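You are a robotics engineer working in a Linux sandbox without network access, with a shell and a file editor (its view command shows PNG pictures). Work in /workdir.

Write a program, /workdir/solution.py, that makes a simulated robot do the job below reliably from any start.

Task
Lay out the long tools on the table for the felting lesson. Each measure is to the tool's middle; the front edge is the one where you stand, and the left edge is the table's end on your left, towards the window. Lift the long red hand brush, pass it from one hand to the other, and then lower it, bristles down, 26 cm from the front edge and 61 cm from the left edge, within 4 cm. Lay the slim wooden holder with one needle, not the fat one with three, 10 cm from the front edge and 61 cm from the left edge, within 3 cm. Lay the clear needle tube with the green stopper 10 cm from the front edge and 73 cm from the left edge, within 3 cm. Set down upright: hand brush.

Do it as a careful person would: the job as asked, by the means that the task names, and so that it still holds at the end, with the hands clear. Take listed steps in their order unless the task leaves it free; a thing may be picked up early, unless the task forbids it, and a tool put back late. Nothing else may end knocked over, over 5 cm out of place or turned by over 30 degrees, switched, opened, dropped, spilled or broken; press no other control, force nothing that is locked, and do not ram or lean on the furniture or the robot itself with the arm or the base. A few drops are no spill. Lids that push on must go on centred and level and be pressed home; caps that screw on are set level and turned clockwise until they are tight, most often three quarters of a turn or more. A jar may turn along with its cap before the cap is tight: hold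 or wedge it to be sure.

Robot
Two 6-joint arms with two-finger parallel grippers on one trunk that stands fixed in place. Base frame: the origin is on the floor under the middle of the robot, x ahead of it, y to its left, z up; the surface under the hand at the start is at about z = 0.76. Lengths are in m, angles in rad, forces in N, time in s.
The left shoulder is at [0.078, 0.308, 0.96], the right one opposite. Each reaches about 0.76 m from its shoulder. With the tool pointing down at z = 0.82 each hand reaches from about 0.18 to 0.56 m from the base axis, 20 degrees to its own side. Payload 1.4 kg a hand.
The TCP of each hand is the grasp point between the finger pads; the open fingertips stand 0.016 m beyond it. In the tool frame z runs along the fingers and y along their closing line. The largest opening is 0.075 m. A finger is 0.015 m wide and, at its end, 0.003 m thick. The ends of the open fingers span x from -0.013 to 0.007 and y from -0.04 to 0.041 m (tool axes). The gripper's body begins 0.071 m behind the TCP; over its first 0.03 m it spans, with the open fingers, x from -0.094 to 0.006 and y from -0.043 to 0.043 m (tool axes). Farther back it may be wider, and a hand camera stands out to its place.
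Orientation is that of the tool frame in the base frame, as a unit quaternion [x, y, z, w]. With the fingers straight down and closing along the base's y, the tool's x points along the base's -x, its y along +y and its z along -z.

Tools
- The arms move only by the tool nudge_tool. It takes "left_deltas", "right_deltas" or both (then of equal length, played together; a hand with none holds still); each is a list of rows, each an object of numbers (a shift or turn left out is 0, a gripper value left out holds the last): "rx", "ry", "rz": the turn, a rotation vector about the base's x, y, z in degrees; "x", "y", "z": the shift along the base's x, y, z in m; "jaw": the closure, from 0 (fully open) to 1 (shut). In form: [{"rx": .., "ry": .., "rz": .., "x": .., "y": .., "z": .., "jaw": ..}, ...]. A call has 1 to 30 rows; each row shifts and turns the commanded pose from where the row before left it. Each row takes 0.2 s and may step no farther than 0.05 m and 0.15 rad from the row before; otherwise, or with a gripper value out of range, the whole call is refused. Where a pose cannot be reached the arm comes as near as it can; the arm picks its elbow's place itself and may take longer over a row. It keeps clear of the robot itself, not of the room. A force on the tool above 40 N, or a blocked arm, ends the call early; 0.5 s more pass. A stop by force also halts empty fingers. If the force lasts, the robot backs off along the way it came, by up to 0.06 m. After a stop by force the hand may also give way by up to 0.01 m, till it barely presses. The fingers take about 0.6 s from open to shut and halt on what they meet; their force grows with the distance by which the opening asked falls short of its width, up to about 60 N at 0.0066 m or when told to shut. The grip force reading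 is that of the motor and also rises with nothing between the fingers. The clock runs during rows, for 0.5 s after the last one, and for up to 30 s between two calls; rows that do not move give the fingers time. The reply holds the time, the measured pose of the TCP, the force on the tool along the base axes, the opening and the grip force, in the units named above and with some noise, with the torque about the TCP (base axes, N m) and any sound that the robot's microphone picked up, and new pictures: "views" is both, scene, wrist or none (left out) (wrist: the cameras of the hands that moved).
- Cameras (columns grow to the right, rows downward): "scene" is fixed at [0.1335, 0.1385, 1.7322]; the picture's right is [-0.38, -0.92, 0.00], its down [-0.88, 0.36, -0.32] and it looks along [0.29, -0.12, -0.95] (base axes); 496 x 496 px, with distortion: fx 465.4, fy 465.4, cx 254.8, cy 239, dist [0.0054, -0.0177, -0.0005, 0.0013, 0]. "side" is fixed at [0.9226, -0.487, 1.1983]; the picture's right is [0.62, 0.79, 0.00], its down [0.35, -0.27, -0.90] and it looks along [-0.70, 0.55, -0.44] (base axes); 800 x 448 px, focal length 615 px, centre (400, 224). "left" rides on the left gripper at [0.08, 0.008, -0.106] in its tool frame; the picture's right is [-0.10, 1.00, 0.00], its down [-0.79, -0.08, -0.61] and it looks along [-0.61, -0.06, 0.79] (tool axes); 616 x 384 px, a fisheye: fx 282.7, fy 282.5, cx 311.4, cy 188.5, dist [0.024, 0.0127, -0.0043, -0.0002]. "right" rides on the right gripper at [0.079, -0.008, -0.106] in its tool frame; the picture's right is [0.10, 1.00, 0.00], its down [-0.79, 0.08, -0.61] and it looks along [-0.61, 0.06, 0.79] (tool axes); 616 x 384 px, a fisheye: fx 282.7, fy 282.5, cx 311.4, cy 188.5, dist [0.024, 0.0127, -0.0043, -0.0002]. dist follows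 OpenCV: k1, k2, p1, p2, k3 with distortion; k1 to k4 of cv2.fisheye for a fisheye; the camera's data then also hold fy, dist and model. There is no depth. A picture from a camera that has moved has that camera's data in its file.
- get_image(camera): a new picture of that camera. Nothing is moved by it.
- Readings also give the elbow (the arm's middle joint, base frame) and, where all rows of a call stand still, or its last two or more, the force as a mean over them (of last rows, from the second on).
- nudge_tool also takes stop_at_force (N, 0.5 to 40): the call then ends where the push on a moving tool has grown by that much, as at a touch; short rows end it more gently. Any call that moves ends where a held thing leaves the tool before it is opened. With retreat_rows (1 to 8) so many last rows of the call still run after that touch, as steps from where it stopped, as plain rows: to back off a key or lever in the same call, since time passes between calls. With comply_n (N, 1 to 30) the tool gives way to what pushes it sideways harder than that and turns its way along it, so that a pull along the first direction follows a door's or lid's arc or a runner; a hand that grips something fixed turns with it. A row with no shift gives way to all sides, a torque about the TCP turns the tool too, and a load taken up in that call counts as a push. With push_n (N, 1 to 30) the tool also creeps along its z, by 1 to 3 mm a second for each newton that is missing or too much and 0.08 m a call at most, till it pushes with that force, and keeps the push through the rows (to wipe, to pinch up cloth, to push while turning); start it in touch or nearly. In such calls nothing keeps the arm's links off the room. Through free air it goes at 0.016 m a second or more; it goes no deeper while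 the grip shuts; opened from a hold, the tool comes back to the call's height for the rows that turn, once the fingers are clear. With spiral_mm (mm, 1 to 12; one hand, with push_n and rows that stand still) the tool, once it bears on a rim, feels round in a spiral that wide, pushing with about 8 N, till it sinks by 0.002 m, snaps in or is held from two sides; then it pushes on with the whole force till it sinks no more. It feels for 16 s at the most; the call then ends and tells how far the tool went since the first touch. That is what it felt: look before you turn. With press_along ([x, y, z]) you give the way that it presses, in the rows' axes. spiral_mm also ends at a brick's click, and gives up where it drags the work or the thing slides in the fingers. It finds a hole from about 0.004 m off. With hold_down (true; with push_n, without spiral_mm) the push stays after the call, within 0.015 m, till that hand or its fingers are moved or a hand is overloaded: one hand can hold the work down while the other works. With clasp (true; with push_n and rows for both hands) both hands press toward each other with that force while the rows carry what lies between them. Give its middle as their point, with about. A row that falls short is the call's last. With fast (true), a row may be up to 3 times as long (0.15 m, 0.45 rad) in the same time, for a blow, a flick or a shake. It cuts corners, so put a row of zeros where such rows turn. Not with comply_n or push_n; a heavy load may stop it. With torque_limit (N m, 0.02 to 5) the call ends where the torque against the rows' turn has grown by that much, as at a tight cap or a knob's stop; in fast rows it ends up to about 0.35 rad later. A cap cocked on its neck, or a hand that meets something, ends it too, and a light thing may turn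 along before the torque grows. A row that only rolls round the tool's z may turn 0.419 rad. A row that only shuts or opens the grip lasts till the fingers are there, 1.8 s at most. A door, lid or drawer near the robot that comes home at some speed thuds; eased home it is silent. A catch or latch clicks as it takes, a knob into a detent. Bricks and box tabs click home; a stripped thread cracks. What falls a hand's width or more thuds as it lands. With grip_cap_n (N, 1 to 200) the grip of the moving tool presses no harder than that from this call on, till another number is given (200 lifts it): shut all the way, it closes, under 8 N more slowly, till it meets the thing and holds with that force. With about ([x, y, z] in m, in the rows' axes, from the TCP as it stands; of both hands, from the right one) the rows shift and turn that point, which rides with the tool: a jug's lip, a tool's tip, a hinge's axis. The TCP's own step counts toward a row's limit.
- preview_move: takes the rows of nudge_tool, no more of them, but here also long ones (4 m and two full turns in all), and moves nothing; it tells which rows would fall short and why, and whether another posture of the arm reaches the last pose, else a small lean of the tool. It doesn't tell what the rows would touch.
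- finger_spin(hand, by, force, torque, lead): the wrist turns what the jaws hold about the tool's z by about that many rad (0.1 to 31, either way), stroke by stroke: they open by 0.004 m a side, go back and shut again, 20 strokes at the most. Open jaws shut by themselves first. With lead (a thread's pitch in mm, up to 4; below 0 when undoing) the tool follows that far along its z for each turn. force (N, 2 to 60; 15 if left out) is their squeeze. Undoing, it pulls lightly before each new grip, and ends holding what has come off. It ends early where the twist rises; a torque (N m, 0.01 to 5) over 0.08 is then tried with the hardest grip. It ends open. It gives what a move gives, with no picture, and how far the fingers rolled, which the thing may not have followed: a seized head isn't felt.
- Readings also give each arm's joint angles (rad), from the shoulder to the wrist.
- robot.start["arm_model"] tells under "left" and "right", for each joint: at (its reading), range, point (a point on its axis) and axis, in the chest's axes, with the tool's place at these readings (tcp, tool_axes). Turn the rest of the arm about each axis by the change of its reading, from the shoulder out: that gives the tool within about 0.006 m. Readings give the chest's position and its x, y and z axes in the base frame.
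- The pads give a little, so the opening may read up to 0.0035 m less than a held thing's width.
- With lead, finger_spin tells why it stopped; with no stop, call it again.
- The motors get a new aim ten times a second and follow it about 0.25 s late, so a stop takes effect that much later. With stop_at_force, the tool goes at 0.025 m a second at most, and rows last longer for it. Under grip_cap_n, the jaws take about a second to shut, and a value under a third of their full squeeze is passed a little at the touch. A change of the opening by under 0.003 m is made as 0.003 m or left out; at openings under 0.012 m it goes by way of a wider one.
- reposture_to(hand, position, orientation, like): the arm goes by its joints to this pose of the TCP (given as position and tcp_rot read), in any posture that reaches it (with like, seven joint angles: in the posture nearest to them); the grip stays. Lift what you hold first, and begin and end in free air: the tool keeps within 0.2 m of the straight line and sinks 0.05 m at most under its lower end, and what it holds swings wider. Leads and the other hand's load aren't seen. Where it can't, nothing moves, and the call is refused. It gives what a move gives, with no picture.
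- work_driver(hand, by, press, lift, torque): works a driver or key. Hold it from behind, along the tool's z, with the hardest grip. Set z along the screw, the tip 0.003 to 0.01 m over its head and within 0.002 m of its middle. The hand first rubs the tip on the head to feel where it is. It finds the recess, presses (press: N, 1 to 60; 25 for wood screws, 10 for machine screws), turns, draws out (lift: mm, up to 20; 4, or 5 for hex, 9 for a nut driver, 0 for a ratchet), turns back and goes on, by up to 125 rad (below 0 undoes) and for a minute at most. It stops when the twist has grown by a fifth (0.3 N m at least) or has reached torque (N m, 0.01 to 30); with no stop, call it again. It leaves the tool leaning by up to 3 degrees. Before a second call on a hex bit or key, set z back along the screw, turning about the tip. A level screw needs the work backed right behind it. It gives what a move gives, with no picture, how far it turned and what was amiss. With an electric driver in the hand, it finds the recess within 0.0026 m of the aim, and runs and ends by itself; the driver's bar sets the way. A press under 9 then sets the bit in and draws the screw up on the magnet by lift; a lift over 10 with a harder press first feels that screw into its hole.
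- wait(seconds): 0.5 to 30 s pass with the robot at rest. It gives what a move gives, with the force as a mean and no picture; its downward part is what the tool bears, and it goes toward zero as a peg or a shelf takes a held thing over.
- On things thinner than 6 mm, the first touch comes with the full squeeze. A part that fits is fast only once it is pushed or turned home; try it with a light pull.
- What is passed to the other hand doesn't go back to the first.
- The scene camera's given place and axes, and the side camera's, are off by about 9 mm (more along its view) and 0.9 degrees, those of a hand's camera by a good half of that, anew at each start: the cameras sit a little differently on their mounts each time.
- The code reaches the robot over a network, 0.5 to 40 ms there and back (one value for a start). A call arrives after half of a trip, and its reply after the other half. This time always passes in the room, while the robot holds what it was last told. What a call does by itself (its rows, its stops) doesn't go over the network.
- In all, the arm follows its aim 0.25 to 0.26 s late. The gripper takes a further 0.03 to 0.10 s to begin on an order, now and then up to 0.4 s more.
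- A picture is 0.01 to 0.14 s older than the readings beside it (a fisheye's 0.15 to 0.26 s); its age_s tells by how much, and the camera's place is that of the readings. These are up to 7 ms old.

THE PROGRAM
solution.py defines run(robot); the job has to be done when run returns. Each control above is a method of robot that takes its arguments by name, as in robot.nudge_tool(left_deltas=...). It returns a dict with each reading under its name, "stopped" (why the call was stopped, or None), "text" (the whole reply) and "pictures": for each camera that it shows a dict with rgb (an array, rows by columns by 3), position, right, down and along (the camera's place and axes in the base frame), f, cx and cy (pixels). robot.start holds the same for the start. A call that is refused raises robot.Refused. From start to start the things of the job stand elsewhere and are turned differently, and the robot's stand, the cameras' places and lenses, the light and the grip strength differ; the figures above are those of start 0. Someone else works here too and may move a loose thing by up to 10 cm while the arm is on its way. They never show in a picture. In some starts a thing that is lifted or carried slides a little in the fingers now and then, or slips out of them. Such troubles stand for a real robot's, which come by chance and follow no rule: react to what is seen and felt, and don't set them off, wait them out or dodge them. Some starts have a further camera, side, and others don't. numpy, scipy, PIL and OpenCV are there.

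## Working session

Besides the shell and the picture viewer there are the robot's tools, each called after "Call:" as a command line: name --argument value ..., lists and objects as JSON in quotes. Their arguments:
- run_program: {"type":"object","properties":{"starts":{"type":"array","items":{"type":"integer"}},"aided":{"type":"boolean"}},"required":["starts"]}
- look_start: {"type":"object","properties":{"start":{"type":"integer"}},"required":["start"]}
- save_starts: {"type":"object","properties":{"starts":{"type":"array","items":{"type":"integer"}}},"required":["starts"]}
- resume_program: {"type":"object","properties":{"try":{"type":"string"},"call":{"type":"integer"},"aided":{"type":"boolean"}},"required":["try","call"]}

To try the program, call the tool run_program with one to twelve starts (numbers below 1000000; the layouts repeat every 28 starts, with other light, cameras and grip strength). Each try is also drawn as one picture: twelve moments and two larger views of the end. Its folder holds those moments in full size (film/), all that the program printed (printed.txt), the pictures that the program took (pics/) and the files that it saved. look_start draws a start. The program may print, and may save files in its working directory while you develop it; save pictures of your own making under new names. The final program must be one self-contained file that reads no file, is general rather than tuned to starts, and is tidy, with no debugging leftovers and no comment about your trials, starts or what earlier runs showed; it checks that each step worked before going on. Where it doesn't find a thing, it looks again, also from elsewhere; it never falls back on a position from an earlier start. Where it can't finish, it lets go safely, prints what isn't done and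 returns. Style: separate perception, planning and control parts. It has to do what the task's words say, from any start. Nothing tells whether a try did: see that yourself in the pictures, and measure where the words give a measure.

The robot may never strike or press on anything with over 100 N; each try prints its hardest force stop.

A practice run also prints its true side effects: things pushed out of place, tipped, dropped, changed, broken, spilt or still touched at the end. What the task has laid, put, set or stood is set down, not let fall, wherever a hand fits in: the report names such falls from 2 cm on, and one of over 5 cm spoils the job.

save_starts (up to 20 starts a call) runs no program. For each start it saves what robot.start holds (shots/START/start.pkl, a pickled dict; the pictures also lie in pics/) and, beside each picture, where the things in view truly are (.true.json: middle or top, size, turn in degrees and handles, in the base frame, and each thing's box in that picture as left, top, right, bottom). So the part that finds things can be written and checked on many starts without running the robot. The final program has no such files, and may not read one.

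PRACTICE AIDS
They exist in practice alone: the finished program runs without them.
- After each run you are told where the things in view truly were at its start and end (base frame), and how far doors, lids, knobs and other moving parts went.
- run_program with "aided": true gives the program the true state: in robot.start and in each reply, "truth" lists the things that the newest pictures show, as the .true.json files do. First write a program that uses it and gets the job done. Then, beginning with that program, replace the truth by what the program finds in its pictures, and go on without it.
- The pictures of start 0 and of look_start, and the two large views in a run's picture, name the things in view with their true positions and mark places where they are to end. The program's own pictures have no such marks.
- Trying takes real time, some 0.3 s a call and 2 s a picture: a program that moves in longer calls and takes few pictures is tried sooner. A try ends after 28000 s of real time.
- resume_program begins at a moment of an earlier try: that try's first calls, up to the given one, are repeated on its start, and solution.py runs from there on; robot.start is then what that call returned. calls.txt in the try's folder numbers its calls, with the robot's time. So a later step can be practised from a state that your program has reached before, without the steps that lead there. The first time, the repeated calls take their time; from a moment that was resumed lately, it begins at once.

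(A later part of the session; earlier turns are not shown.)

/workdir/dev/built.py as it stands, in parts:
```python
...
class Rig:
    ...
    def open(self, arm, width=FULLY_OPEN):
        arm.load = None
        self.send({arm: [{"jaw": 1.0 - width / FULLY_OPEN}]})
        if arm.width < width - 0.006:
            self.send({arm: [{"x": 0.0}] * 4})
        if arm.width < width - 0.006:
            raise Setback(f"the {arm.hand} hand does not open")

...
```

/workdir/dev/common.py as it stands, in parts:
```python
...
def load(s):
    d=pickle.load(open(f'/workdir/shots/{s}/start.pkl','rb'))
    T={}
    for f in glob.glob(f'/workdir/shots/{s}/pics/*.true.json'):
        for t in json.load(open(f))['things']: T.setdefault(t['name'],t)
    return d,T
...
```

```bash
cd /workdir/runs/006_start0 && cat dev.txt
```

```text
[  1    1.8]   moved left [0.27 0.46 1.  ] h-0 l2 b0 3mm 0.6deg w0.075 
[  1    1.8]   moved right [ 0.27 -0.4   1.  ] h-0 l2 b0 4mm 0.7deg w0.075 
[  4    5.1]   moved left [0.39 0.54 1.  ] h-0 l10 b0 4mm 0.5deg w0.075 
[  4    5.1]   moved right [ 0.41 -0.22  1.  ] h-0 l10 b0 3mm 0.4deg w0.075 
[  6    9.0]   moved left [0.36 0.22 1.02] h-0 l12 b0 1mm 0.5deg w0.075 
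[  6    9.0]   moved right [ 0.28 -0.06  1.  ] h-0 l5 b0 3mm 0.4deg w0.075 
[  7    9.9] map True [0.288 0.603 0.76 ] y-0.0 p0.0 r0.0 [array([ 0.9,  1.5, -9.1]), array([-6.1,  5.4,  4.7])] [-0.7  2.2  9.2] [ 0.   0.9 -0.9]
[  7    9.9]   corner error [-2. -7.  0.] [ 0.  0. -0.]
[  9   21.9]   look left [0.358 0.215 1.021] h-1 l17 b-0 err [-1.3 -4.1  0.9] [ 0.1 -4.7 -1.2] (np.int64(136), 137) 
[  9   21.9]   look right [ 0.284 -0.075  0.995] h1 l1 b-3 err [  6.  -14.5  -6.6] [-3.7  3.5  0.8] (np.int64(150), 151) 
[  9   21.9]   find hand brush [0.468 0.146 0.759] y-52.3 p0.4 r-0.1  TRUE(9) [0.47  0.14  0.799] y-52.0 t0 z[0.76, 0.838]
[  9   21.9]   find slim needle holder [ 0.377 -0.267  0.766] y-90.3 p0.0 r0.0  TRUE(9) [ 0.378 -0.267  0.766] y0.0 t90 z[0.76, 0.771]
[  9   21.9]   find needle tube [ 0.468 -0.25   0.769] y-7.0 p0.0 r0.0  TRUE(9) [ 0.474 -0.257  0.769] y-90.0 t90 z[0.756, 0.781]
[  9   21.9] SEE_TO hand brush
[ 11   26.3]   look left [0.359 0.215 1.021] h-1 l17 b-0 err [-1.4 -4.1  0.9] [ 0.1 -4.7 -1.2] (np.int64(137), 138) 
[ 11   26.3]   look right [ 0.283 -0.075  0.995] h1 l1 b-3 err [  6.  -14.4  -6.6] [-3.7  3.5  0.8] (np.int64(150), 151) 
[ 11   26.3]   find hand brush [0.468 0.147 0.759] y-52.4 p0.3 r-0.0  TRUE(11) [0.47  0.14  0.799] y-52.0 t0 z[0.76, 0.838]
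[ 11   26.3] PICK_UP left hand brush 
[ 12   32.8]   moved right [ 0.27 -0.4   1.  ] h-0 l2 b0 2mm 0.7deg w0.075 
[ 13   36.3]   moved left [0.403 0.232 0.897] h-52 l36 b-0 2mm 0.6deg w0.075 
[ 14   37.2]   look left [0.401 0.231 0.902] h-52 l35 b0 err [-2.2 -4.3  4.2] [ 0.5 -4.5 -1.1] (np.int64(151), 152) 
[ 14   37.2]   find hand brush [0.47  0.146 0.759] y-52.2 p0.5 r-0.0  TRUE(14) [0.47  0.14  0.799] y-52.0 t0 z[0.76, 0.838]
[ 15   39.1]   moved left [0.42 0.21 0.86] h-52 l36 b-0 5mm 0.6deg w0.075 
[ 16   40.0]   look left [0.422 0.211 0.866] h-52 l36 b0 err [-2.4 -3.3  5.1] [ 0.4 -4.5 -0.8] (np.int64(133), 133) 
[ 16   40.0]   find hand brush [0.469 0.145 0.759] y-52.5 p0.5 r0.0  TRUE(16) [0.47  0.14  0.799] y-52.0 t0 z[0.76, 0.838]
[ 20   44.4]   settled left [0.436 0.189 0.844] h-53 l35 b0 [ 1.  -0.1  0.7] [0.1 0.1 0. ] lag [1.  1.1 2. ] [-0.4 -0.4  0.1]
[ 25   48.0]   lowered left [0.436 0.189 0.824] h-53 l35 b0 [ 0.4 -0.2 -1.7] [-0.1 -0.  -0.1] lag [2.7 0.4 5.4] [-0.5 -0.4 -0.1] [0.5, 0.0, 1.3]
[ 26   49.6]   shut left 0.0216 60.0 [-0.055  0.     0.062] h-0 l36 b0
[ 26   49.6] HAND_OVER 
[ 27   53.7]   moved left [0.468 0.098 0.922] h-90 l36 b0 13mm 3.1deg w0.0216 SHORT
[ 28   58.6]   moved right [ 0.468 -0.059  0.981] h91 l25 b1 5mm 1.2deg w0.075 
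[ 30   59.6]   look left [0.462 0.104 0.91 ] h-89 l33 b-1 err [-4.2 -5.6  0.2] [-0.3 -4.2 -1.1] (np.int64(148), 149) 
[ 30   59.6]   look right [ 0.468 -0.058  0.979] h90 l25 b0 err [ -0.1 -11.5 -12.4] [-2.7  4.3  0.8] (np.int64(138), 139) 
[ 30   59.6]   expected [0.462 0.053 0.845] y-89.3 p3.1 r-1.2 grip [-0.055  0.     0.062] h-0 l36 b0
[ 30   59.6]   measured [0.462 0.056 0.845] y-89.1 p3.2 r-1.5 grip [-0.052 -0.001  0.062] h-0 l36 b0 mid [0.463 0.054 0.884]  TRUE(30) [0.464 0.046 0.885] y-89.0 t3 z[0.839, 0.931]
[ 31   62.1]   moved right [ 0.466 -0.041  0.935] h91 l25 b1 7mm 0.7deg w0.075 
[ 33   63.0]   look left [0.462 0.104 0.91 ] h-89 l33 b-1 err [-4.1 -5.6  0.2] [-0.3 -4.2 -1.1] (np.int64(148), 149) 
[ 33   63.0]   look right [ 0.47  -0.045  0.94 ] h91 l25 b1 err [  0.3 -12.2 -12. ] [-2.8  4.3  0.8] (np.int64(132), 135) 
[ 33   63.0]   expected [0.462 0.056 0.845] y-89.1 p3.2 r-1.5 grip [-0.052 -0.001  0.062] h-0 l36 b0
[ 33   63.0]   measured [0.462 0.056 0.845] y-89.1 p3.0 r-1.2 grip [-0.052 -0.001  0.062] h-0 l36 b0 mid [0.463 0.054 0.884]  TRUE(33) [0.464 0.046 0.885] y-89.0 t3 z[0.839, 0.931]
[ 35   66.7]   settled right [ 0.465 -0.022  0.894] h91 l25 b1 [-1.3  0.6 -1.3] [0.2 0.3 0. ] lag [ 1.2 -0.5  4.6] [ 0.7 -0.4  0.1]
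[ 36   68.2]   shut right 0.0357 60.3 [0.075 0.    0.053] h-180 l22 b0
[ 38   70.7]   moved left [0.465 0.151 0.989] h-90 l34 b-1 11mm 1.7deg w0.0747 
[ 40   71.6]   look left [0.463 0.152 0.977] h-90 l34 b-2 err [-4.1 -7.  -1.6] [-0.1 -4.1 -1.5] (np.int64(132), 132) 
[ 40   71.6]   look right [ 0.462 -0.025  0.886] h91 l24 b2 err [  1.1 -13.7 -11.5] [-3.   4.2  0.9] (np.int64(143), 143) 
[ 40   71.6]   expected [0.459 0.052 0.836] y-89.2 p2.1 r-2.5 grip [0.075 0.    0.053] h-180 l22 b0
[ 40   71.6]   measured [0.459 0.053 0.838] y-89.1 p2.1 r-2.2 grip [0.076 0.    0.051] h180 l22 b0 mid [0.46  0.051 0.877]  TRUE(40) [0.461 0.044 0.878] y-89.0 t3 z[0.833, 0.922]
[ 41   78.6]   moved left [0.27 0.46 1.  ] h-0 l2 b0 3mm 0.5deg w0.0747 
[ 41   78.6] SET_DOWN right
[ 42   81.6]   moved right [ 0.548 -0.083  0.841] h90 l22 b0 15mm 2.4deg w0.0357 SHORT
[ 44   82.6]   look left [0.266 0.47  0.997] h-1 l3 b-1 err [-1.2  5.1 -3.4] [ 2.2 -3.4 -1.8] (np.int64(123), 123) 
[ 44   82.6]   look right [ 0.537 -0.081  0.827] h90 l20 b2 err [ -6.8  -9.4 -11.1] [-2.2  4.8  1.1] (np.int64(153), 154) 
[ 44   82.6]   expected [ 0.535 -0.006  0.774] y-89.7 p-1.5 r-2.0 grip [0.076 0.    0.051] h180 l22 b0
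[ 44   82.6]   measured [ 0.535 -0.008  0.774] y-89.7 p-2.2 r-2.0 grip [0.075 0.    0.051] h180 l23 b0 mid [ 0.536 -0.006  0.813]  TRUE(44) [ 0.538 -0.014  0.813] y-90.0 t3 z[0.77, 0.857]
[ 46   86.0]   settled right [ 0.548 -0.082  0.827] h90 l23 b0 [-1.7  0.7  0.7] [-0.1  0.1 -0. ] lag [-1.7  0.8  0.7] [-0.1  0.1  0. ]
[ 51   89.7]   lowered right [ 0.548 -0.082  0.807] h90 l23 b0 [ 0.3 -0.4  4.3] [ 0.  -0.3 -0. ] lag [-0.2  0.2 10. ] [ 0.  -0.6 -0. ] [3.7, 2.3, 0.6]
[ 53   92.2]   moved right [ 0.55  -0.116  0.898] h90 l24 b-0 43mm 5.6deg w0.0618 SHORT
[ 56   93.8]   look left [0.266 0.471 0.998] h-1 l3 b-1 err [-1.3  5.  -3. ] [ 2.3 -3.4 -1.8] (np.int64(131), 134) 
[ 56   93.8]   look right [ 0.551 -0.11   0.923] h90 l26 b-3 err [-11.   -7.4 -14.9] [-1.8  4.7  1.1] (np.int64(136), 138) 
[ 56   93.8]   find hand brush [ 0.548 -0.009  0.759] y-90.1 p-0.2 r-0.1  TRUE(56) [ 0.55  -0.015  0.799] y-90.0 t0 z[0.76, 0.838]
[ 56   93.8] SEE_TO slim needle holder
[ 58   97.4]   look left [0.266 0.471 0.998] h-1 l3 b-1 err [-1.4  4.9 -3.2] [ 2.3 -3.4 -1.8] (np.int64(131), 133) 
[ 58   97.4]   look right [ 0.551 -0.11   0.923] h90 l26 b-3 err [-11.   -7.4 -14.8] [-1.8  4.7  1.1] (np.int64(139), 139) 
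[ 58   97.4]   find slim needle holder NONE  TRUE(58) [ 0.378 -0.267  0.766] y0.0 t90 z[0.76, 0.771]
[ 60  106.8]   moved left [0.36 0.16 0.98] h-60 l12 b0 2mm 0.4deg w0.0747 
[ 60  106.8]   moved right [ 0.36 -0.2   0.98] h-45 l12 b0 4mm 0.3deg w0.0747 
[ 62  107.7]   look left [0.353 0.149 0.983] h-59 l12 b1 err [-1.6 -7.4 -0.4] [-1.  -4.3 -1.2] (np.int64(137), 138) 
[ 62  107.7]   look right [ 0.366 -0.202  0.988] h-46 l12 b0 err [-3.1 -5.3 -8.7] [-1.7  4.7  1. ] (np.int64(147), 147) 
[ 62  107.7]   find slim needle holder [ 0.378 -0.267  0.766] y-90.3 p0.0 r0.0  TRUE(62) [ 0.378 -0.267  0.766] y0.0 t90 z[0.76, 0.771]
[ 62  107.7] PICK_UP right slim needle holder 
[ 63  114.1]   moved left [0.27 0.46 1.  ] h-0 l2 b0 2mm 0.3deg w0.0747 
[ 64  117.1]   moved right [ 0.378 -0.249  0.866] h-90 l10 b0 7mm 0.8deg w0.0747 
[ 65  118.0]   look right [ 0.375 -0.248  0.873] h-90 l10 b1 err [-5.3  0.1 -6.7] [-0.7  4.8  1.2] (np.int64(154), 154) 
[ 65  118.0]   find slim needle holder [ 0.378 -0.266  0.766] y-90.2 p0.0 r0.0  TRUE(65) [ 0.378 -0.267  0.766] y0.0 t90 z[0.76, 0.771]
[ 66  119.9]   moved right [ 0.378 -0.255  0.821] h-90 l10 b0 3mm 0.5deg w0.0747 
[ 67  120.8]   look right [ 0.377 -0.257  0.824] h-91 l10 b0 err [-5.   0.7 -5.8] [-0.5  4.9  1.1] (np.int64(137), 137) 
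[ 67  120.8]   find slim needle holder [ 0.378 -0.266  0.766] y-90.4 p0.0 r0.0  TRUE(67) [ 0.378 -0.267  0.766] y0.0 t90 z[0.76, 0.771]
[ 70  124.2]   settled right [ 0.378 -0.263  0.797] h-90 l10 b0 [-0.4 -1.4 -0.4] [0.4 0.1 0.2] lag [-0.3 -4.3  5. ] [-0.1 -0.6 -0.4]
[ 74  127.2]   lowered right [ 0.378 -0.263  0.777] h-90 l10 b0 [ 0.3  0.5 -2.2] [0.1 0.3 0. ] lag [ 0.1 -3.7  4.8] [ 0.1  0.  -0.3] [0.1, -1.0, 2.7]
[ 75  130.1]   shut right 0.0093 35.8 [-0.004  0.     0.009] h-0 l10 b0
[ 75  130.1] SET_DOWN right
[ 77  137.4]   moved right [ 0.384 -0.007  0.805] h-0 l10 b0 9mm 1.3deg w0.0093 
[ 78  138.3]   look right [ 0.394 -0.029  0.809] h-1 l10 b-1 err [  4.2 -19.3  -8.1] [-3.9  3.9  0.8] (np.int64(134), 136) 
[ 80  141.0]   settled right [ 0.384 -0.007  0.791] h-0 l10 b0 [ 0.3  1.5 -0.1] [ 0.3 -0.3  0.1] lag [-2.1 -6.9  3.5] [ 0.1 -0.4 -0.6]
[ 85  144.6]   lowered right [ 0.384 -0.007  0.771] h-0 l10 b0 [1.4 2.1 5.1] [ 0.2 -0.3 -0.1] lag [ 1.4 -1.6 13.6] [ 0.6 -1.  -0.7] [1.3, 1.2, 4.4]
[ 87  146.9]   moved right [0.371 0.001 0.866] h0 l11 b2 27mm 3.8deg w0.0393 SHORT
[ 90  148.7]   look left [0.263 0.47  0.996] h-1 l3 b-1 err [-1.7  5.2 -3.7] [ 2.2 -3.4 -1.7] (np.int64(125), 126) 
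[ 90  148.7]   look right [ 0.367 -0.016  0.843] h0 l8 b-1 err [  5.  -19.6  -9.4] [-4.1  3.7  0.9] (np.int64(138), 139) 
[ 90  148.7]   find slim needle holder [ 0.388 -0.006  0.766] y0.0 p0.0 r0.0  TRUE(90) [ 0.379 -0.013  0.766] y90.0 t90 z[0.758, 0.773]
[ 90  148.7] SEE_TO needle tube
[ 92  151.5]   look left [0.263 0.47  0.996] h-1 l3 b-1 err [-1.8  5.  -3.2] [ 2.3 -3.4 -1.7] (np.int64(127), 128) 
[ 92  151.5]   look right [ 0.367 -0.015  0.843] h0 l8 b-1 err [  5.  -19.5  -9.4] [-4.1  3.7  0.9] (np.int64(139), 140) 
[ 92  151.5]   find needle tube NONE  TRUE(92) [ 0.474 -0.257  0.769] y-90.0 t90 z[0.756, 0.781]
[ 93  156.8]   moved left [0.36 0.16 0.98] h-60 l12 b0 5mm 0.6deg w0.0747 
[ 93  156.8]   moved right [ 0.36 -0.2   0.98] h-45 l12 b0 10mm 1.3deg w0.075 
[ 95  157.7]   look left [0.353 0.153 0.983] h-59 l11 b1 err [-1.5 -7.  -0.6] [-1.  -4.4 -1.2] (np.int64(137), 139) 
[ 95  157.7]   look right [ 0.363 -0.179  0.987] h-44 l13 b1 err [ -2.8  -5.9 -10.1] [-2.1  4.6  1.2] (np.int64(144), 144) 
[ 95  157.7]   find needle tube [ 0.468 -0.248  0.769] y-0.8 p0.0 r0.0  TRUE(95) [ 0.474 -0.257  0.769] y-90.0 t90 z[0.756, 0.781]
[ 95  157.7] PICK_UP right needle tube 
[ 96  164.1]   moved left [0.27 0.46 1.  ] h-0 l2 b0 4mm 0.3deg w0.0747 
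[ 97  167.0]   moved right [ 0.45  -0.248  0.866] h-1 l10 b0 14mm 1.8deg w0.075 
[ 98  168.0]   look right [ 0.452 -0.239  0.882] h-1 l12 b0 err [-3.9 -1.3 -6.8] [-0.8  4.9  1.1] (np.int64(141), 141) 
[ 98  168.0]   find needle tube [ 0.469 -0.248  0.769] y0.3 p0.0 r0.0  TRUE(98) [ 0.474 -0.257  0.769] y-90.0 t90 z[0.756, 0.781]
[ 99  169.8]   moved right [ 0.458 -0.248  0.821] h0 l10 b0 14mm 1.7deg w0.075 
[100  170.7]   look right [ 0.46  -0.242  0.834] h0 l12 b0 err [-4.2 -1.4 -6. ] [-0.7  4.9  1.2] (np.int64(127), 128) 
[100  170.7]   find needle tube [ 0.468 -0.248  0.769] y0.2 p0.0 r0.0  TRUE(100) [ 0.474 -0.257  0.769] y-90.0 t90 z[0.756, 0.781]
[103  175.8]   settled right [ 0.465 -0.248  0.797] h0 l10 b0 [ 0.2 -0.5 -0.1] [ 0.1 -0.  -0.1] lag [-2.5  3.7 10. ] [ 0.3 -1.   0.1]
[108  179.4]   lowered right [ 0.465 -0.248  0.777] h0 l10 b0 [-0.2 -0.1 -2. ] [ 0.  -0.2  0. ] lag [ 1.3  4.1 13.1] [ 0.4 -1.8  0.1] [2.4, -0.3, 2.4]
[109  182.4]   shut right 0.0171 18.0 [-0.003  0.     0.006] h-0 l10 b0
[109  182.4] SET_DOWN right
[110  185.3]   moved right [ 0.385 -0.127  0.805] h-0 l10 b0 9mm 1.0deg w0.0171 
[111  186.3]   look right [ 0.387 -0.134  0.813] h-0 l11 b0 err [  0.1 -13.1  -7. ] [-2.6  4.4  0.9] (np.int64(125), 126) 
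[113  188.7]   settled right [ 0.385 -0.127  0.791] h-0 l10 b0 [ 0.4 -0.1  0.1] [ 0.  -0.2  0.1] lag [-0.2  3.5 11.5] [ 0.5 -1.4  0.2]
[117  191.6] TEXT ['heard: pop']
[117  191.6]   lowered right [ 0.385 -0.127  0.771] h-0 l10 b0 [1.2 1.3 5.8] [ 0.  -0.3  0.1] lag [0.5 0.6 2.5] [ 0.  -0.2  0. ] [2.6, 0.0, 5.2]
[118  192.6] TEXT ['heard: snap']
[119  193.9]   moved right [ 0.369 -0.128  0.863] h-0 l10 b-1 15mm 1.7deg w0.045 SHORT
[122  195.8]   look left [0.262 0.467 0.995] h-0 l3 b-1 err [-1.7  4.9 -3.3] [ 2.3 -3.4 -1.7] (np.int64(126), 127) 
[122  195.8]   look right [ 0.365 -0.132  0.851] h-0 l9 b-1 err [  0.9 -12.9  -7. ] [-2.7  4.4  0.9] (np.int64(130), 131) 
[122  195.8]   find needle tube [ 0.39  -0.126  0.769] y-0.1 p0.0 r0.0  TRUE(122) [ 0.395 -0.135  0.769] y-90.0 t90 z[0.756, 0.781]
[122  195.8] INSPECT
[123  200.8]   moved left [0.27 0.46 1.  ] h-0 l2 b0 3mm 0.4deg w0.0747 
[123  200.8]   moved right [ 0.27 -0.4   1.  ] h-0 l2 b0 13mm 1.6deg w0.075 
[125  201.8]   look left [0.268 0.459 0.997] h0 l2 b-0 err [-2.1  5.2 -3.6] [ 2.2 -3.6 -1.5] (np.int64(129), 129) 
[125  201.8]   look right [ 0.279 -0.379  0.989] h-0 l1 b-0 err [-0.  13.  -4.9] [2.2 4.3 1. ] (np.int64(142), 143) 
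[125  201.8]   find hand brush [ 0.549 -0.009  0.759] y-90.1 p0.0 r0.1  TRUE(125) [ 0.55  -0.015  0.799] y-90.0 t0 z[0.76, 0.838]
[125  201.8]   find slim needle holder [ 0.389 -0.005  0.766] y0.7 p0.0 r0.0  TRUE(125) [ 0.379 -0.013  0.766] y90.0 t90 z[0.758, 0.773]
[125  201.8]   find needle tube [ 0.39  -0.126  0.769] y0.0 p0.0 r0.0  TRUE(125) [ 0.395 -0.135  0.769] y-90.0 t90 z[0.756, 0.781]
```

View /workdir/runs/006_start0/film.png

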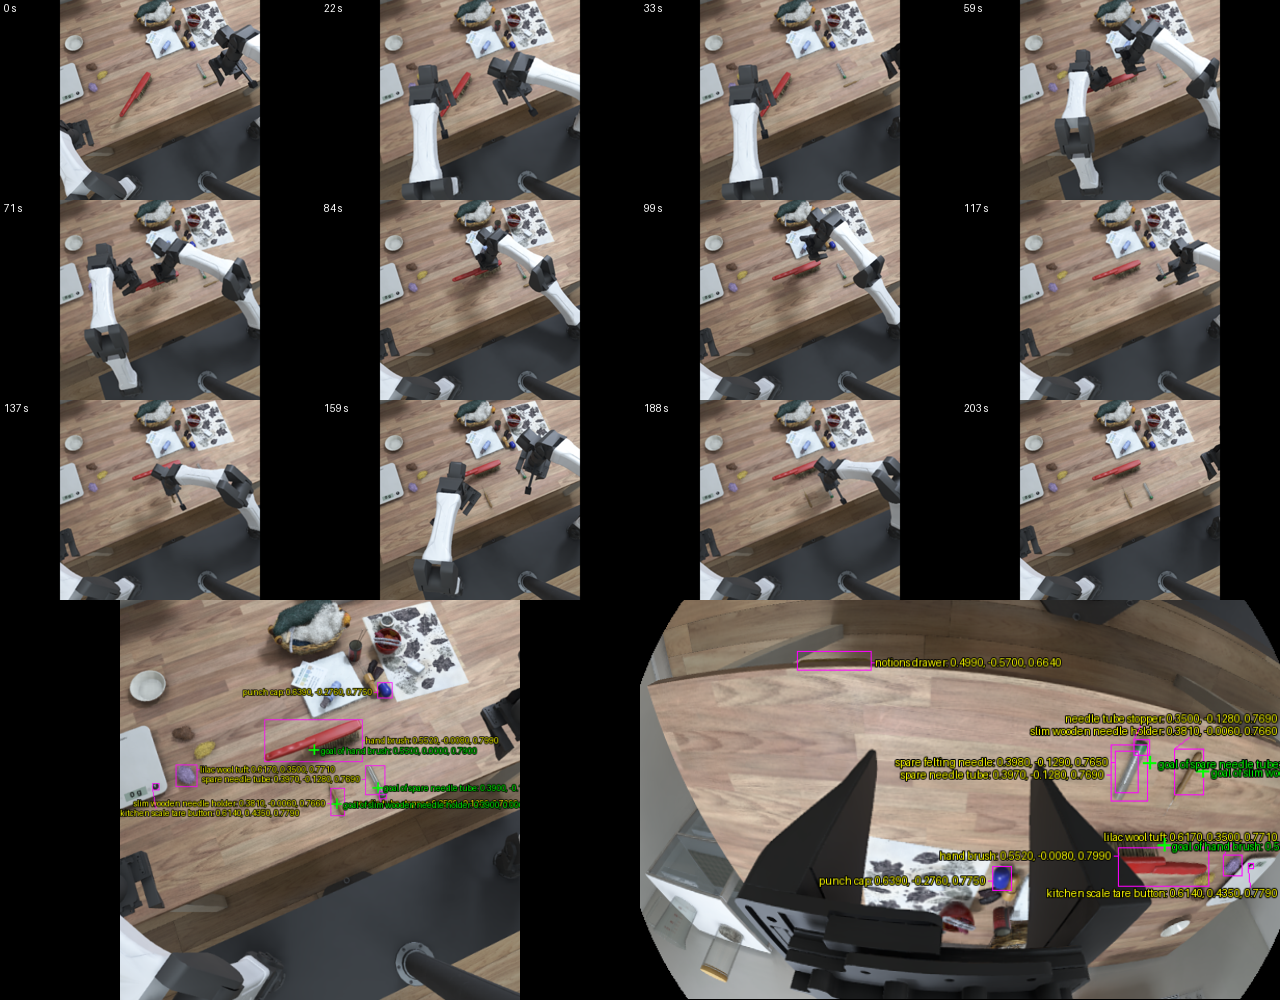

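```bash
cd /workdir/dev && cat > showlog.py <<'EOF'
import pickle,sys,numpy as np
np.set_printoptions(precision=4,suppress=True,linewidth=200)
L=pickle.load(open(f'/workdir/runs/{sys.argv[1]}/log.pkl','rb')); h=sys.argv[2]
cum=np.zeros(3)
for n,(name,kw,rep) in enumerate(L,1):
    rows=kw.get(h+'_deltas')
    if not rows: continue
    d=np.array([[r.get(k,0) for k in('x','y','z','rx','ry','rz')] for r in rows]).sum(0); cum+=d[:3]
    if n==1: base=np.array(rep[h+'_position'])-cum
    if int(sys.argv[3])<=n<=int(sys.argv[4]):
        print(n,len(rows),'d',np.round(d[:3]*1000,1),np.round(d[3:],1),[r['jaw'] for r in rows if 'jaw' in r],'pos',rep[h+'_position'],'lag',np.round((np.array(rep[h+'_position'])-base-cum)*1000,1),'F',rep[h+'_wrist_force'],'w',rep[h+'_width'],rep[h+'_finger_force'],rep['time'],[l for l in rep['text'].split('\n') if 'heard' in l],rep['stopped'] or '')
EOF
python showlog.py 006_start0 right 30 125
```

```text
31 2 d [ -0.   14.1 -40.7] [ 0.7  0.7 -0.1] [] pos [0.4696, -0.0328, 0.9517] lag [ 4.8 -3.8  7.8] F [-3.6, -2.7, -0.7] w 0.075 0.0 62.1 [] 
32 2 d [0. 0. 0.] [0. 0. 0.] [] pos [0.4695, -0.0328, 0.9517] lag [ 4.7 -3.8  7.8] F [0.4, -0.2, 1.2] w 0.075 0.1 63.0 [] 
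34 4 d [ -5.   23.1 -45.3] [0.1 0.3 0. ] [] pos [0.4636, -0.0074, 0.9077] lag [ 3.8 -1.5  9.2] F [-6.9, -5.0, 0.3] w 0.075 0.0 65.9 [] 
35 1 d [ 0.3 -2.4 -1.3] [-0.5  0.3 -0.1] [] pos [0.4626, -0.0092, 0.9051] lag [ 2.6 -0.9  7.9] F [-3.3, -2.9, -1.6] w 0.075 0.0 66.7 [] 
36 3 d [0. 0. 0.] [0. 0. 0.] [1.0] pos [0.4634, -0.0097, 0.9038] lag [ 3.4 -1.4  6.6] F [-4.4, -2.3, 0.5] w 0.0357 60.3 68.2 [] 
39 2 d [0. 0. 0.] [0. 0. 0.] [] pos [0.4613, -0.0114, 0.8979] lag [ 1.3 -3.1  0.7] F [-2.7, -2.6, -0.6] w 0.0357 59.6 71.6 [] 
42 12 d [ 88.7 -60.9 -48. ] [-3.4 -2.2 -1.3] [] pos [0.5441, -0.0717, 0.8386] lag [ -4.6  -2.5 -10.7] F [9.3, 4.1, -2.3] w 0.0357 60.3 81.6 [] 
43 2 d [0. 0. 0.] [0. 0. 0.] [] pos [0.5441, -0.0718, 0.8384] lag [ -4.6  -2.6 -10.9] F [6.2, 2.2, -2.0] w 0.0357 59.8 82.6 [] 
45 2 d [11.1 -1.2 -0.7] [ 2.2 -2.  -0.2] [] pos [0.5539, -0.0752, 0.83] lag [ -5.9  -4.9 -18.5] F [9.3, 4.3, -2.4] w 0.0357 60.6 85.1 [] 
46 1 d [1.4 2.1 7.7] [ 0.7 -0.4  0.4] [] pos [0.5536, -0.0723, 0.8384] lag [ -7.7  -4.1 -17.8] F [-9.8, -3.5, -4.7] w 0.0357 60.4 86.0 [] 
47 1 d [  1.7  -0.7 -13.7] [ 0.1 -0.1  0. ] [] pos [0.5577, -0.0725, 0.8324] lag [ -5.3  -3.6 -10.1] F [7.3, 4.5, -2.0] w 0.0357 60.0 86.8 [] 
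48 1 d [-1.  -0.2 -3. ] [-0.1  0.3  0. ] [] pos [0.5558, -0.0731, 0.8263] lag [ -6.2  -4.  -13.2] F [6.5, 3.3, -1.8] w 0.0357 60.3 87.5 [] 
49 1 d [-0.2  0.  -3. ] [-0.   0.1 -0. ] [] pos [0.5552, -0.0734, 0.8224] lag [ -6.6  -4.3 -14.1] F [8.7, 4.0, -1.2] w 0.0357 60.5 88.2 [] 
50 1 d [ 0.   0.1 -3. ] [0. 0. 0.] [] pos [0.5557, -0.0733, 0.8223] lag [ -6.2  -4.3 -11.2] F [13.1, 5.8, 1.4] w 0.0357 59.9 89.0 [] 
51 1 d [-0.2  0.1 -3. ] [ 0.   0.1 -0. ] [] pos [0.5556, -0.0735, 0.822] lag [-6.1 -4.6 -8.5] F [3.7, 2.3, 0.6] w 0.0357 60.4 89.7 [] 
52 1 d [0 0 0] [0 0 0] [0.17333333333333334] pos [0.5573, -0.0705, 0.8267] lag [-4.4 -1.6 -3.8] F [-1.7, 1.1, -1.5] w 0.0618 0.0 90.6 [] 
53 5 d [  1.8 -33.5  97.1] [ 0.8 -1.1  0.3] [] pos [0.5652, -0.1004, 0.9504] lag [ 1.7  2.  22.8] F [-13.8, -3.8, -3.8] w 0.0618 0.1 92.2 [] 
54 1 d [0 0 0] [0 0 0] [0.0] pos [0.5618, -0.1022, 0.9374] lag [-1.7  0.2  9.8] F [-9.6, -2.2, -3.3] w 0.0747 0.0 92.9 [] 
55 2 d [0. 0. 0.] [0. 0. 0.] [] pos [0.5619, -0.1022, 0.9374] lag [-1.6  0.2  9.8] F [-9.6, -2.2, -3.8] w 0.0747 0.1 93.8 [] 
57 2 d [0. 0. 0.] [0. 0. 0.] [] pos [0.562, -0.1022, 0.9374] lag [-1.5  0.2  9.8] F [-10.1, -1.9, -2.7] w 0.0747 0.1 97.4 [] 
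59 30 d [-192.   -91.9   44. ] [   6.4   14.5 -134.2] [] pos [0.3742, -0.1904, 0.9742] lag [2.6 3.8 2.5] F [2.4, 1.1, 0.1] w 0.0747 0.0 105.6 [] 
60 2 d [-2.8 -2.8 20.6] [-2.2  1.3 -1.5] [] pos [0.3691, -0.1966, 0.9962] lag [0.3 0.4 3.9] F [-5.7, -2.6, -4.3] w 0.0747 0.0 106.8 [] 
61 2 d [0. 0. 0.] [0. 0. 0.] [] pos [0.3692, -0.197, 0.9963] lag [0.4 0.  4. ] F [-3.2, -2.2, -1.8] w 0.0747 0.0 107.7 [] 
64 12 d [  10.2  -50.9 -120.6] [  4.9   1.5 -44.9] [] pos [0.3808, -0.2475, 0.88] lag [1.8 0.5 8.3] F [-0.9, 0.2, 2.5] w 0.0747 0.1 117.1 [] 
65 2 d [0. 0. 0.] [0. 0. 0.] [] pos [0.3807, -0.2478, 0.88] lag [1.7 0.2 8.3] F [-0.1, 0.7, 1.8] w 0.0747 0.1 118.0 [] 
66 2 d [  1.3 -11.3 -46.2] [-0.3  0.1 -0.1] [] pos [0.3818, -0.2577, 0.8304] lag [1.5 1.5 4.9] F [-4.6, -0.6, 0.3] w 0.0747 0.0 119.9 [] 
67 2 d [0. 0. 0.] [0. 0. 0.] [] pos [0.3818, -0.2578, 0.8302] lag [1.5 1.4 4.7] F [-2.1, 0.4, 0.0] w 0.0747 0.1 120.8 [] 
68 1 d [0 0 0] [0 0 0] [0.48] pos [0.3818, -0.2578, 0.83] lag [1.5 1.4 4.5] F [0.3, -0.2, 0.8] w 0.0387 0.0 122.6 [] 
69 2 d [  1.   -5.9 -27.2] [0.2 0.1 0.2] [] pos [0.3839, -0.2642, 0.8062] lag [2.6 1.  7.9] F [0.2, 1.1, 1.4] w 0.0387 0.0 123.5 [] 
70 1 d [-1.1  0.4 -3.4] [0.1 0.6 0.1] [] pos [0.3824, -0.2653, 0.8024] lag [ 2.3 -0.5  7.6] F [-0.8, 1.1, 1.8] w 0.0387 0.0 124.2 [] 
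71 1 d [  0.4   1.4 -12.6] [-0.4 -0.1 -0.2] [] pos [0.3824, -0.2636, 0.7905] lag [ 1.9 -0.2  8.3] F [0.0, -0.8, 2.2] w 0.0387 0.1 125.0 [] 
72 1 d [ 0.1 -0.1 -3. ] [-0.  -0.1 -0.1] [] pos [0.383, -0.2644, 0.787] lag [ 2.4 -0.9  7.8] F [-1.8, -0.4, 1.3] w 0.0387 0.1 125.7 [] 
73 1 d [-0.1  0.2 -3. ] [-0.  -0.1 -0. ] [] pos [0.383, -0.2633, 0.784] lag [ 2.5 -0.1  7.8] F [0.8, -0.1, 2.3] w 0.0387 0.0 126.4 [] 
74 1 d [-0.1 -0.2 -3. ] [-0.  -0.1 -0. ] [] pos [0.3831, -0.2633, 0.7806] lag [2.7 0.1 7.4] F [0.1, -1.0, 2.7] w 0.0387 0.1 127.2 [] 
75 3 d [0. 0. 0.] [0. 0. 0.] [1.0] pos [0.385, -0.2631, 0.7807] lag [4.6 0.3 7.5] F [0.6, 0.1, 3.7] w 0.0093 35.8 130.1 [] 
76 30 d [  6.  254.8  44.8] [-3.9 -1.8 90. ] [] pos [0.3888, -0.0111, 0.8239] lag [ 2.4 -2.5  5.8] F [-3.7, -3.3, 1.0] w 0.0093 36.2 136.7 [] 
77 1 d [  0.   0. -10.] [0. 0. 0.] [] pos [0.3904, -0.0093, 0.8178] lag [ 4.  -0.7  9.7] F [2.6, 2.8, 1.4] w 0.0093 36.2 137.4 [] 
78 2 d [0. 0. 0.] [0. 0. 0.] [] pos [0.3901, -0.0094, 0.8175] lag [ 3.7 -0.8  9.4] F [0.5, -0.3, 2.5] w 0.0093 36.2 138.3 [] 
79 3 d [ -9.8  21.7 -18.6] [0.8 0.5 1.5] [] pos [0.3769, 0.0085, 0.7956] lag [ 0.2 -4.6  6.2] F [-2.3, -2.7, 1.7] w 0.0093 35.9 140.2 [] 
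80 1 d [2.4 3.5 3.3] [ 0.2 -0.2 -0.5] [] pos [0.3796, 0.0135, 0.7988] lag [ 0.5 -3.1  6.1] F [-5.3, -5.8, 1.1] w 0.0093 36.4 141.0 [] 
81 1 d [ -0.3  -1.5 -12.9] [-0.3  0.3 -0.1] [] pos [0.3801, 0.0144, 0.7877] lag [ 1.3 -0.7  7.9] F [-2.2, -3.3, 2.1] w 0.0093 35.5 141.7 [] 
82 1 d [-0.3 -1.  -3. ] [-0.1  0.1 -0. ] [] pos [0.3805, 0.0138, 0.7861] lag [ 2.1 -0.3  9.3] F [-1.0, -1.9, 2.5] w 0.0093 35.8 142.4 [] 
83 1 d [-0.5 -0.7 -3. ] [-0.1  0.1  0. ] [] pos [0.3809, 0.014, 0.7845] lag [ 2.9  0.6 10.7] F [0.7, 1.2, 3.4] w 0.0093 36.2 143.2 [] 
84 1 d [-0.6 -0.8 -3. ] [-0.1  0.1  0. ] [] pos [0.3808, 0.0139, 0.7841] lag [ 3.5  1.3 13.3] F [-2.4, -1.7, 4.0] w 0.0093 36.2 143.9 [] 
85 1 d [-0.6 -0.8 -3. ] [-0.1  0.1  0. ] [] pos [0.3807, 0.0141, 0.784] lag [ 4.   2.2 16.2] F [1.3, 1.2, 4.4] w 0.0093 36.4 144.6 [] 
86 1 d [0 0 0] [0 0 0] [0.48] pos [0.3818, 0.0232, 0.7855] lag [ 5.1 11.3 17.7] F [0.1, 2.2, 4.5] w 0.039 0.0 145.5 [] 
87 4 d [-16.1  -3.5  88.4] [-0.1 -0.1 -0. ] [] pos [0.3625, 0.0039, 0.8519] lag [ 1.9 -4.5 -4.3] F [1.3, 1.1, -1.4] w 0.0393 0.0 146.9 [] 
88 1 d [0 0 0] [0 0 0] [0.0] pos [0.3619, 0.0039, 0.8524] lag [ 1.3 -4.5 -3.8] F [0.5, -0.9, -1.9] w 0.075 0.0 147.8 [] 
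89 2 d [0. 0. 0.] [0. 0. 0.] [] pos [0.3619, 0.004, 0.8525] lag [ 1.3 -4.4 -3.7] F [0.6, 0.0, -2.0] w 0.075 0.0 148.7 [] 
91 2 d [0. 0. 0.] [0. 0. 0.] [] pos [0.362, 0.0042, 0.8528] lag [ 1.4 -4.2 -3.4] F [0.7, -1.0, -2.1] w 0.075 0.0 151.5 [] 
93 14 d [   1.8 -184.3  137.5] [  0.9  -2.9 -45.2] [] pos [0.3654, -0.1733, 0.9966] lag [3.  2.6 2.9] F [2.2, 1.6, 0.8] w 0.075 0.1 156.8 [] 
94 2 d [0. 0. 0.] [0. 0. 0.] [] pos [0.3654, -0.1733, 0.9966] lag [3.  2.6 2.9] F [1.7, 2.3, 0.2] w 0.075 0.2 157.7 [] 
97 12 d [  89.8  -62.3 -113.7] [-4.   0.9 43.7] [] pos [0.4561, -0.2375, 0.8888] lag [3.9 0.7 8.8] F [1.1, 0.6, 2.3] w 0.075 0.0 167.0 [] 
98 2 d [0. 0. 0.] [0. 0. 0.] [] pos [0.4561, -0.2376, 0.8888] lag [3.9 0.6 8.8] F [-0.2, 1.2, 1.0] w 0.075 0.0 168.0 [] 
99 2 d [  7.9  -4.3 -47.6] [-0.3  0.1  1.2] [] pos [0.4641, -0.2403, 0.84] lag [4.  2.2 7.6] F [-0.4, -0.1, 2.0] w 0.075 0.0 169.8 [] 
100 2 d [0. 0. 0.] [0. 0. 0.] [] pos [0.464, -0.2403, 0.84] lag [3.9 2.2 7.6] F [0.7, 1.0, 2.1] w 0.075 0.0 170.7 [] 
101 1 d [0 0 0] [0 0 0] [0.4] pos [0.463, -0.2408, 0.8377] lag [2.9 1.7 5.3] F [-1.7, 0.4, 0.3] w 0.0453 0.0 173.9 [] 
102 3 d [  6.2  -5.8 -34.7] [-0.3  1.7 -0.4] [] pos [0.4654, -0.2486, 0.8034] lag [-0.9 -0.3  5.7] F [-5.1, 0.6, 0.6] w 0.0453 0.0 175.0 [] 
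103 1 d [ 3.8  1.9 -0.4] [ 0.1 -0.7  0.1] [] pos [0.4694, -0.2472, 0.8029] lag [-0.7 -0.8  5.7] F [-5.0, -1.8, 0.0] w 0.0453 0.0 175.8 [] 
104 1 d [ -0.2   0.5 -12.9] [-0.1  0.   0.1] [] pos [0.4738, -0.2464, 0.7936] lag [ 3.9 -0.5  9.3] F [2.3, 0.6, 1.3] w 0.0453 0.1 176.5 [] 
105 1 d [-1.8 -0.1 -3. ] [-0.1  0.3 -0. ] [] pos [0.4716, -0.2466, 0.7898] lag [ 3.6 -0.6  8.5] F [-1.4, -0.5, 1.1] w 0.0453 0.0 177.2 [] 
106 1 d [-1. -0. -3.] [-0.   0.1 -0. ] [] pos [0.4712, -0.2461, 0.7883] lag [ 4.1 -0.1 10. ] F [0.3, 0.7, 1.4] w 0.0453 0.2 178.0 [] 
107 1 d [-0.8 -0.2 -3. ] [-0.   0.1 -0. ] [] pos [0.4702, -0.2461, 0.785] lag [3.9 0.1 9.7] F [0.0, -0.8, 3.3] w 0.0453 0.0 178.7 [] 
108 1 d [-0.4 -0.2 -3. ] [-0.   0.1 -0. ] [] pos [0.469, -0.2468, 0.781] lag [ 3.1 -0.3  8.7] F [2.4, -0.3, 2.4] w 0.0453 0.3 179.4 [] 
109 3 d [0. 0. 0.] [0. 0. 0.] [1.0] pos [0.4687, -0.2465, 0.7808] lag [ 2.8 -0.   8.5] F [-2.7, 0.0, 1.7] w 0.0171 18.0 182.4 [] 
110 12 d [-79.4 126.7  43.1] [ 2.1 -1.1  0. ] [] pos [0.3874, -0.1207, 0.8196] lag [ 1.  -0.9  4.3] F [2.8, 0.0, 0.0] w 0.0171 18.5 185.3 [] 
111 2 d [0. 0. 0.] [0. 0. 0.] [] pos [0.3873, -0.1207, 0.8196] lag [ 0.9 -0.9  4.3] F [2.2, 0.1, -0.7] w 0.0171 17.7 186.3 [] 
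112 2 d [ -2.6   6.8 -21.6] [-0.   0.8  0.1] [] pos [0.3851, -0.1138, 0.8009] lag [ 1.3 -0.8  7.1] F [-3.3, -3.0, 0.6] w 0.0171 18.2 188.0 [] 
113 1 d [-0.7 -0.2 -2.9] [-0.   0.3  0. ] [] pos [0.3848, -0.1141, 0.7981] lag [ 1.7 -0.9  7.2] F [-2.9, -3.5, 0.5] w 0.0171 18.1 188.7 [] 
114 1 d [ -0.4   0.1 -13.1] [-0.   0.2 -0.1] [] pos [0.386, -0.1123, 0.7872] lag [3.3 0.7 9.3] F [1.5, -1.3, 1.8] w 0.0171 18.2 189.4 [] 
115 1 d [-0.6 -0.7 -3. ] [-0.   0.1 -0. ] [] pos [0.3859, -0.1132, 0.7846] lag [3.8 0.5 9.7] F [-0.1, -0.9, 0.5] w 0.0171 18.3 190.2 [] 
116 1 d [-0.6 -0.3 -3. ] [-0.   0.1  0. ] [] pos [0.3855, -0.1128, 0.7843] lag [ 4.   1.2 12.4] F [-0.1, -1.3, 4.8] w 0.0171 18.1 190.9 [] 
117 1 d [-0.4 -0.5 -3. ] [-0.   0.1 -0. ] [] pos [0.3856, -0.1127, 0.7838] lag [ 4.6  1.8 14.9] F [2.6, 0.0, 5.2] w 0.0171 17.6 191.6 ['heard: pop'] 
118 1 d [0 0 0] [0 0 0] [0.4] pos [0.3845, -0.116, 0.7818] lag [ 3.5 -1.5 12.9] F [-0.3, -2.1, 4.5] w 0.045 0.1 192.6 ['heard: snap'] 
119 4 d [-16.   -1.9  89.1] [-0.6  0.1 -0.2] [] pos [0.3633, -0.1197, 0.8567] lag [-1.7 -3.3 -1.3] F [2.1, 0.4, -2.1] w 0.045 0.1 193.9 [] 
120 1 d [0 0 0] [0 0 0] [0.0] pos [0.3643, -0.1192, 0.8582] lag [-0.7 -2.8  0.2] F [-0.8, -1.9, -1.7] w 0.075 0.1 194.8 [] 
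121 2 d [0. 0. 0.] [0. 0. 0.] [] pos [0.3644, -0.1191, 0.8582] lag [-0.6 -2.7  0.2] F [0.0, -1.6, -0.6] w 0.075 0.2 195.8 [] 
123 13 d [ -88.8 -276.9  136.6] [-4.1  7.7 -0.1] [] pos [0.2789, -0.3917, 0.9936] lag [ 2.7  1.6 -1. ] F [0.6, 1.9, -2.4] w 0.075 0.0 200.8 [] 
124 2 d [0. 0. 0.] [0. 0. 0.] [] pos [0.279, -0.3917, 0.9936] lag [ 2.8  1.6 -1. ] F [0.2, 0.7, -1.3] w 0.075 0.0 201.8 [] 
```

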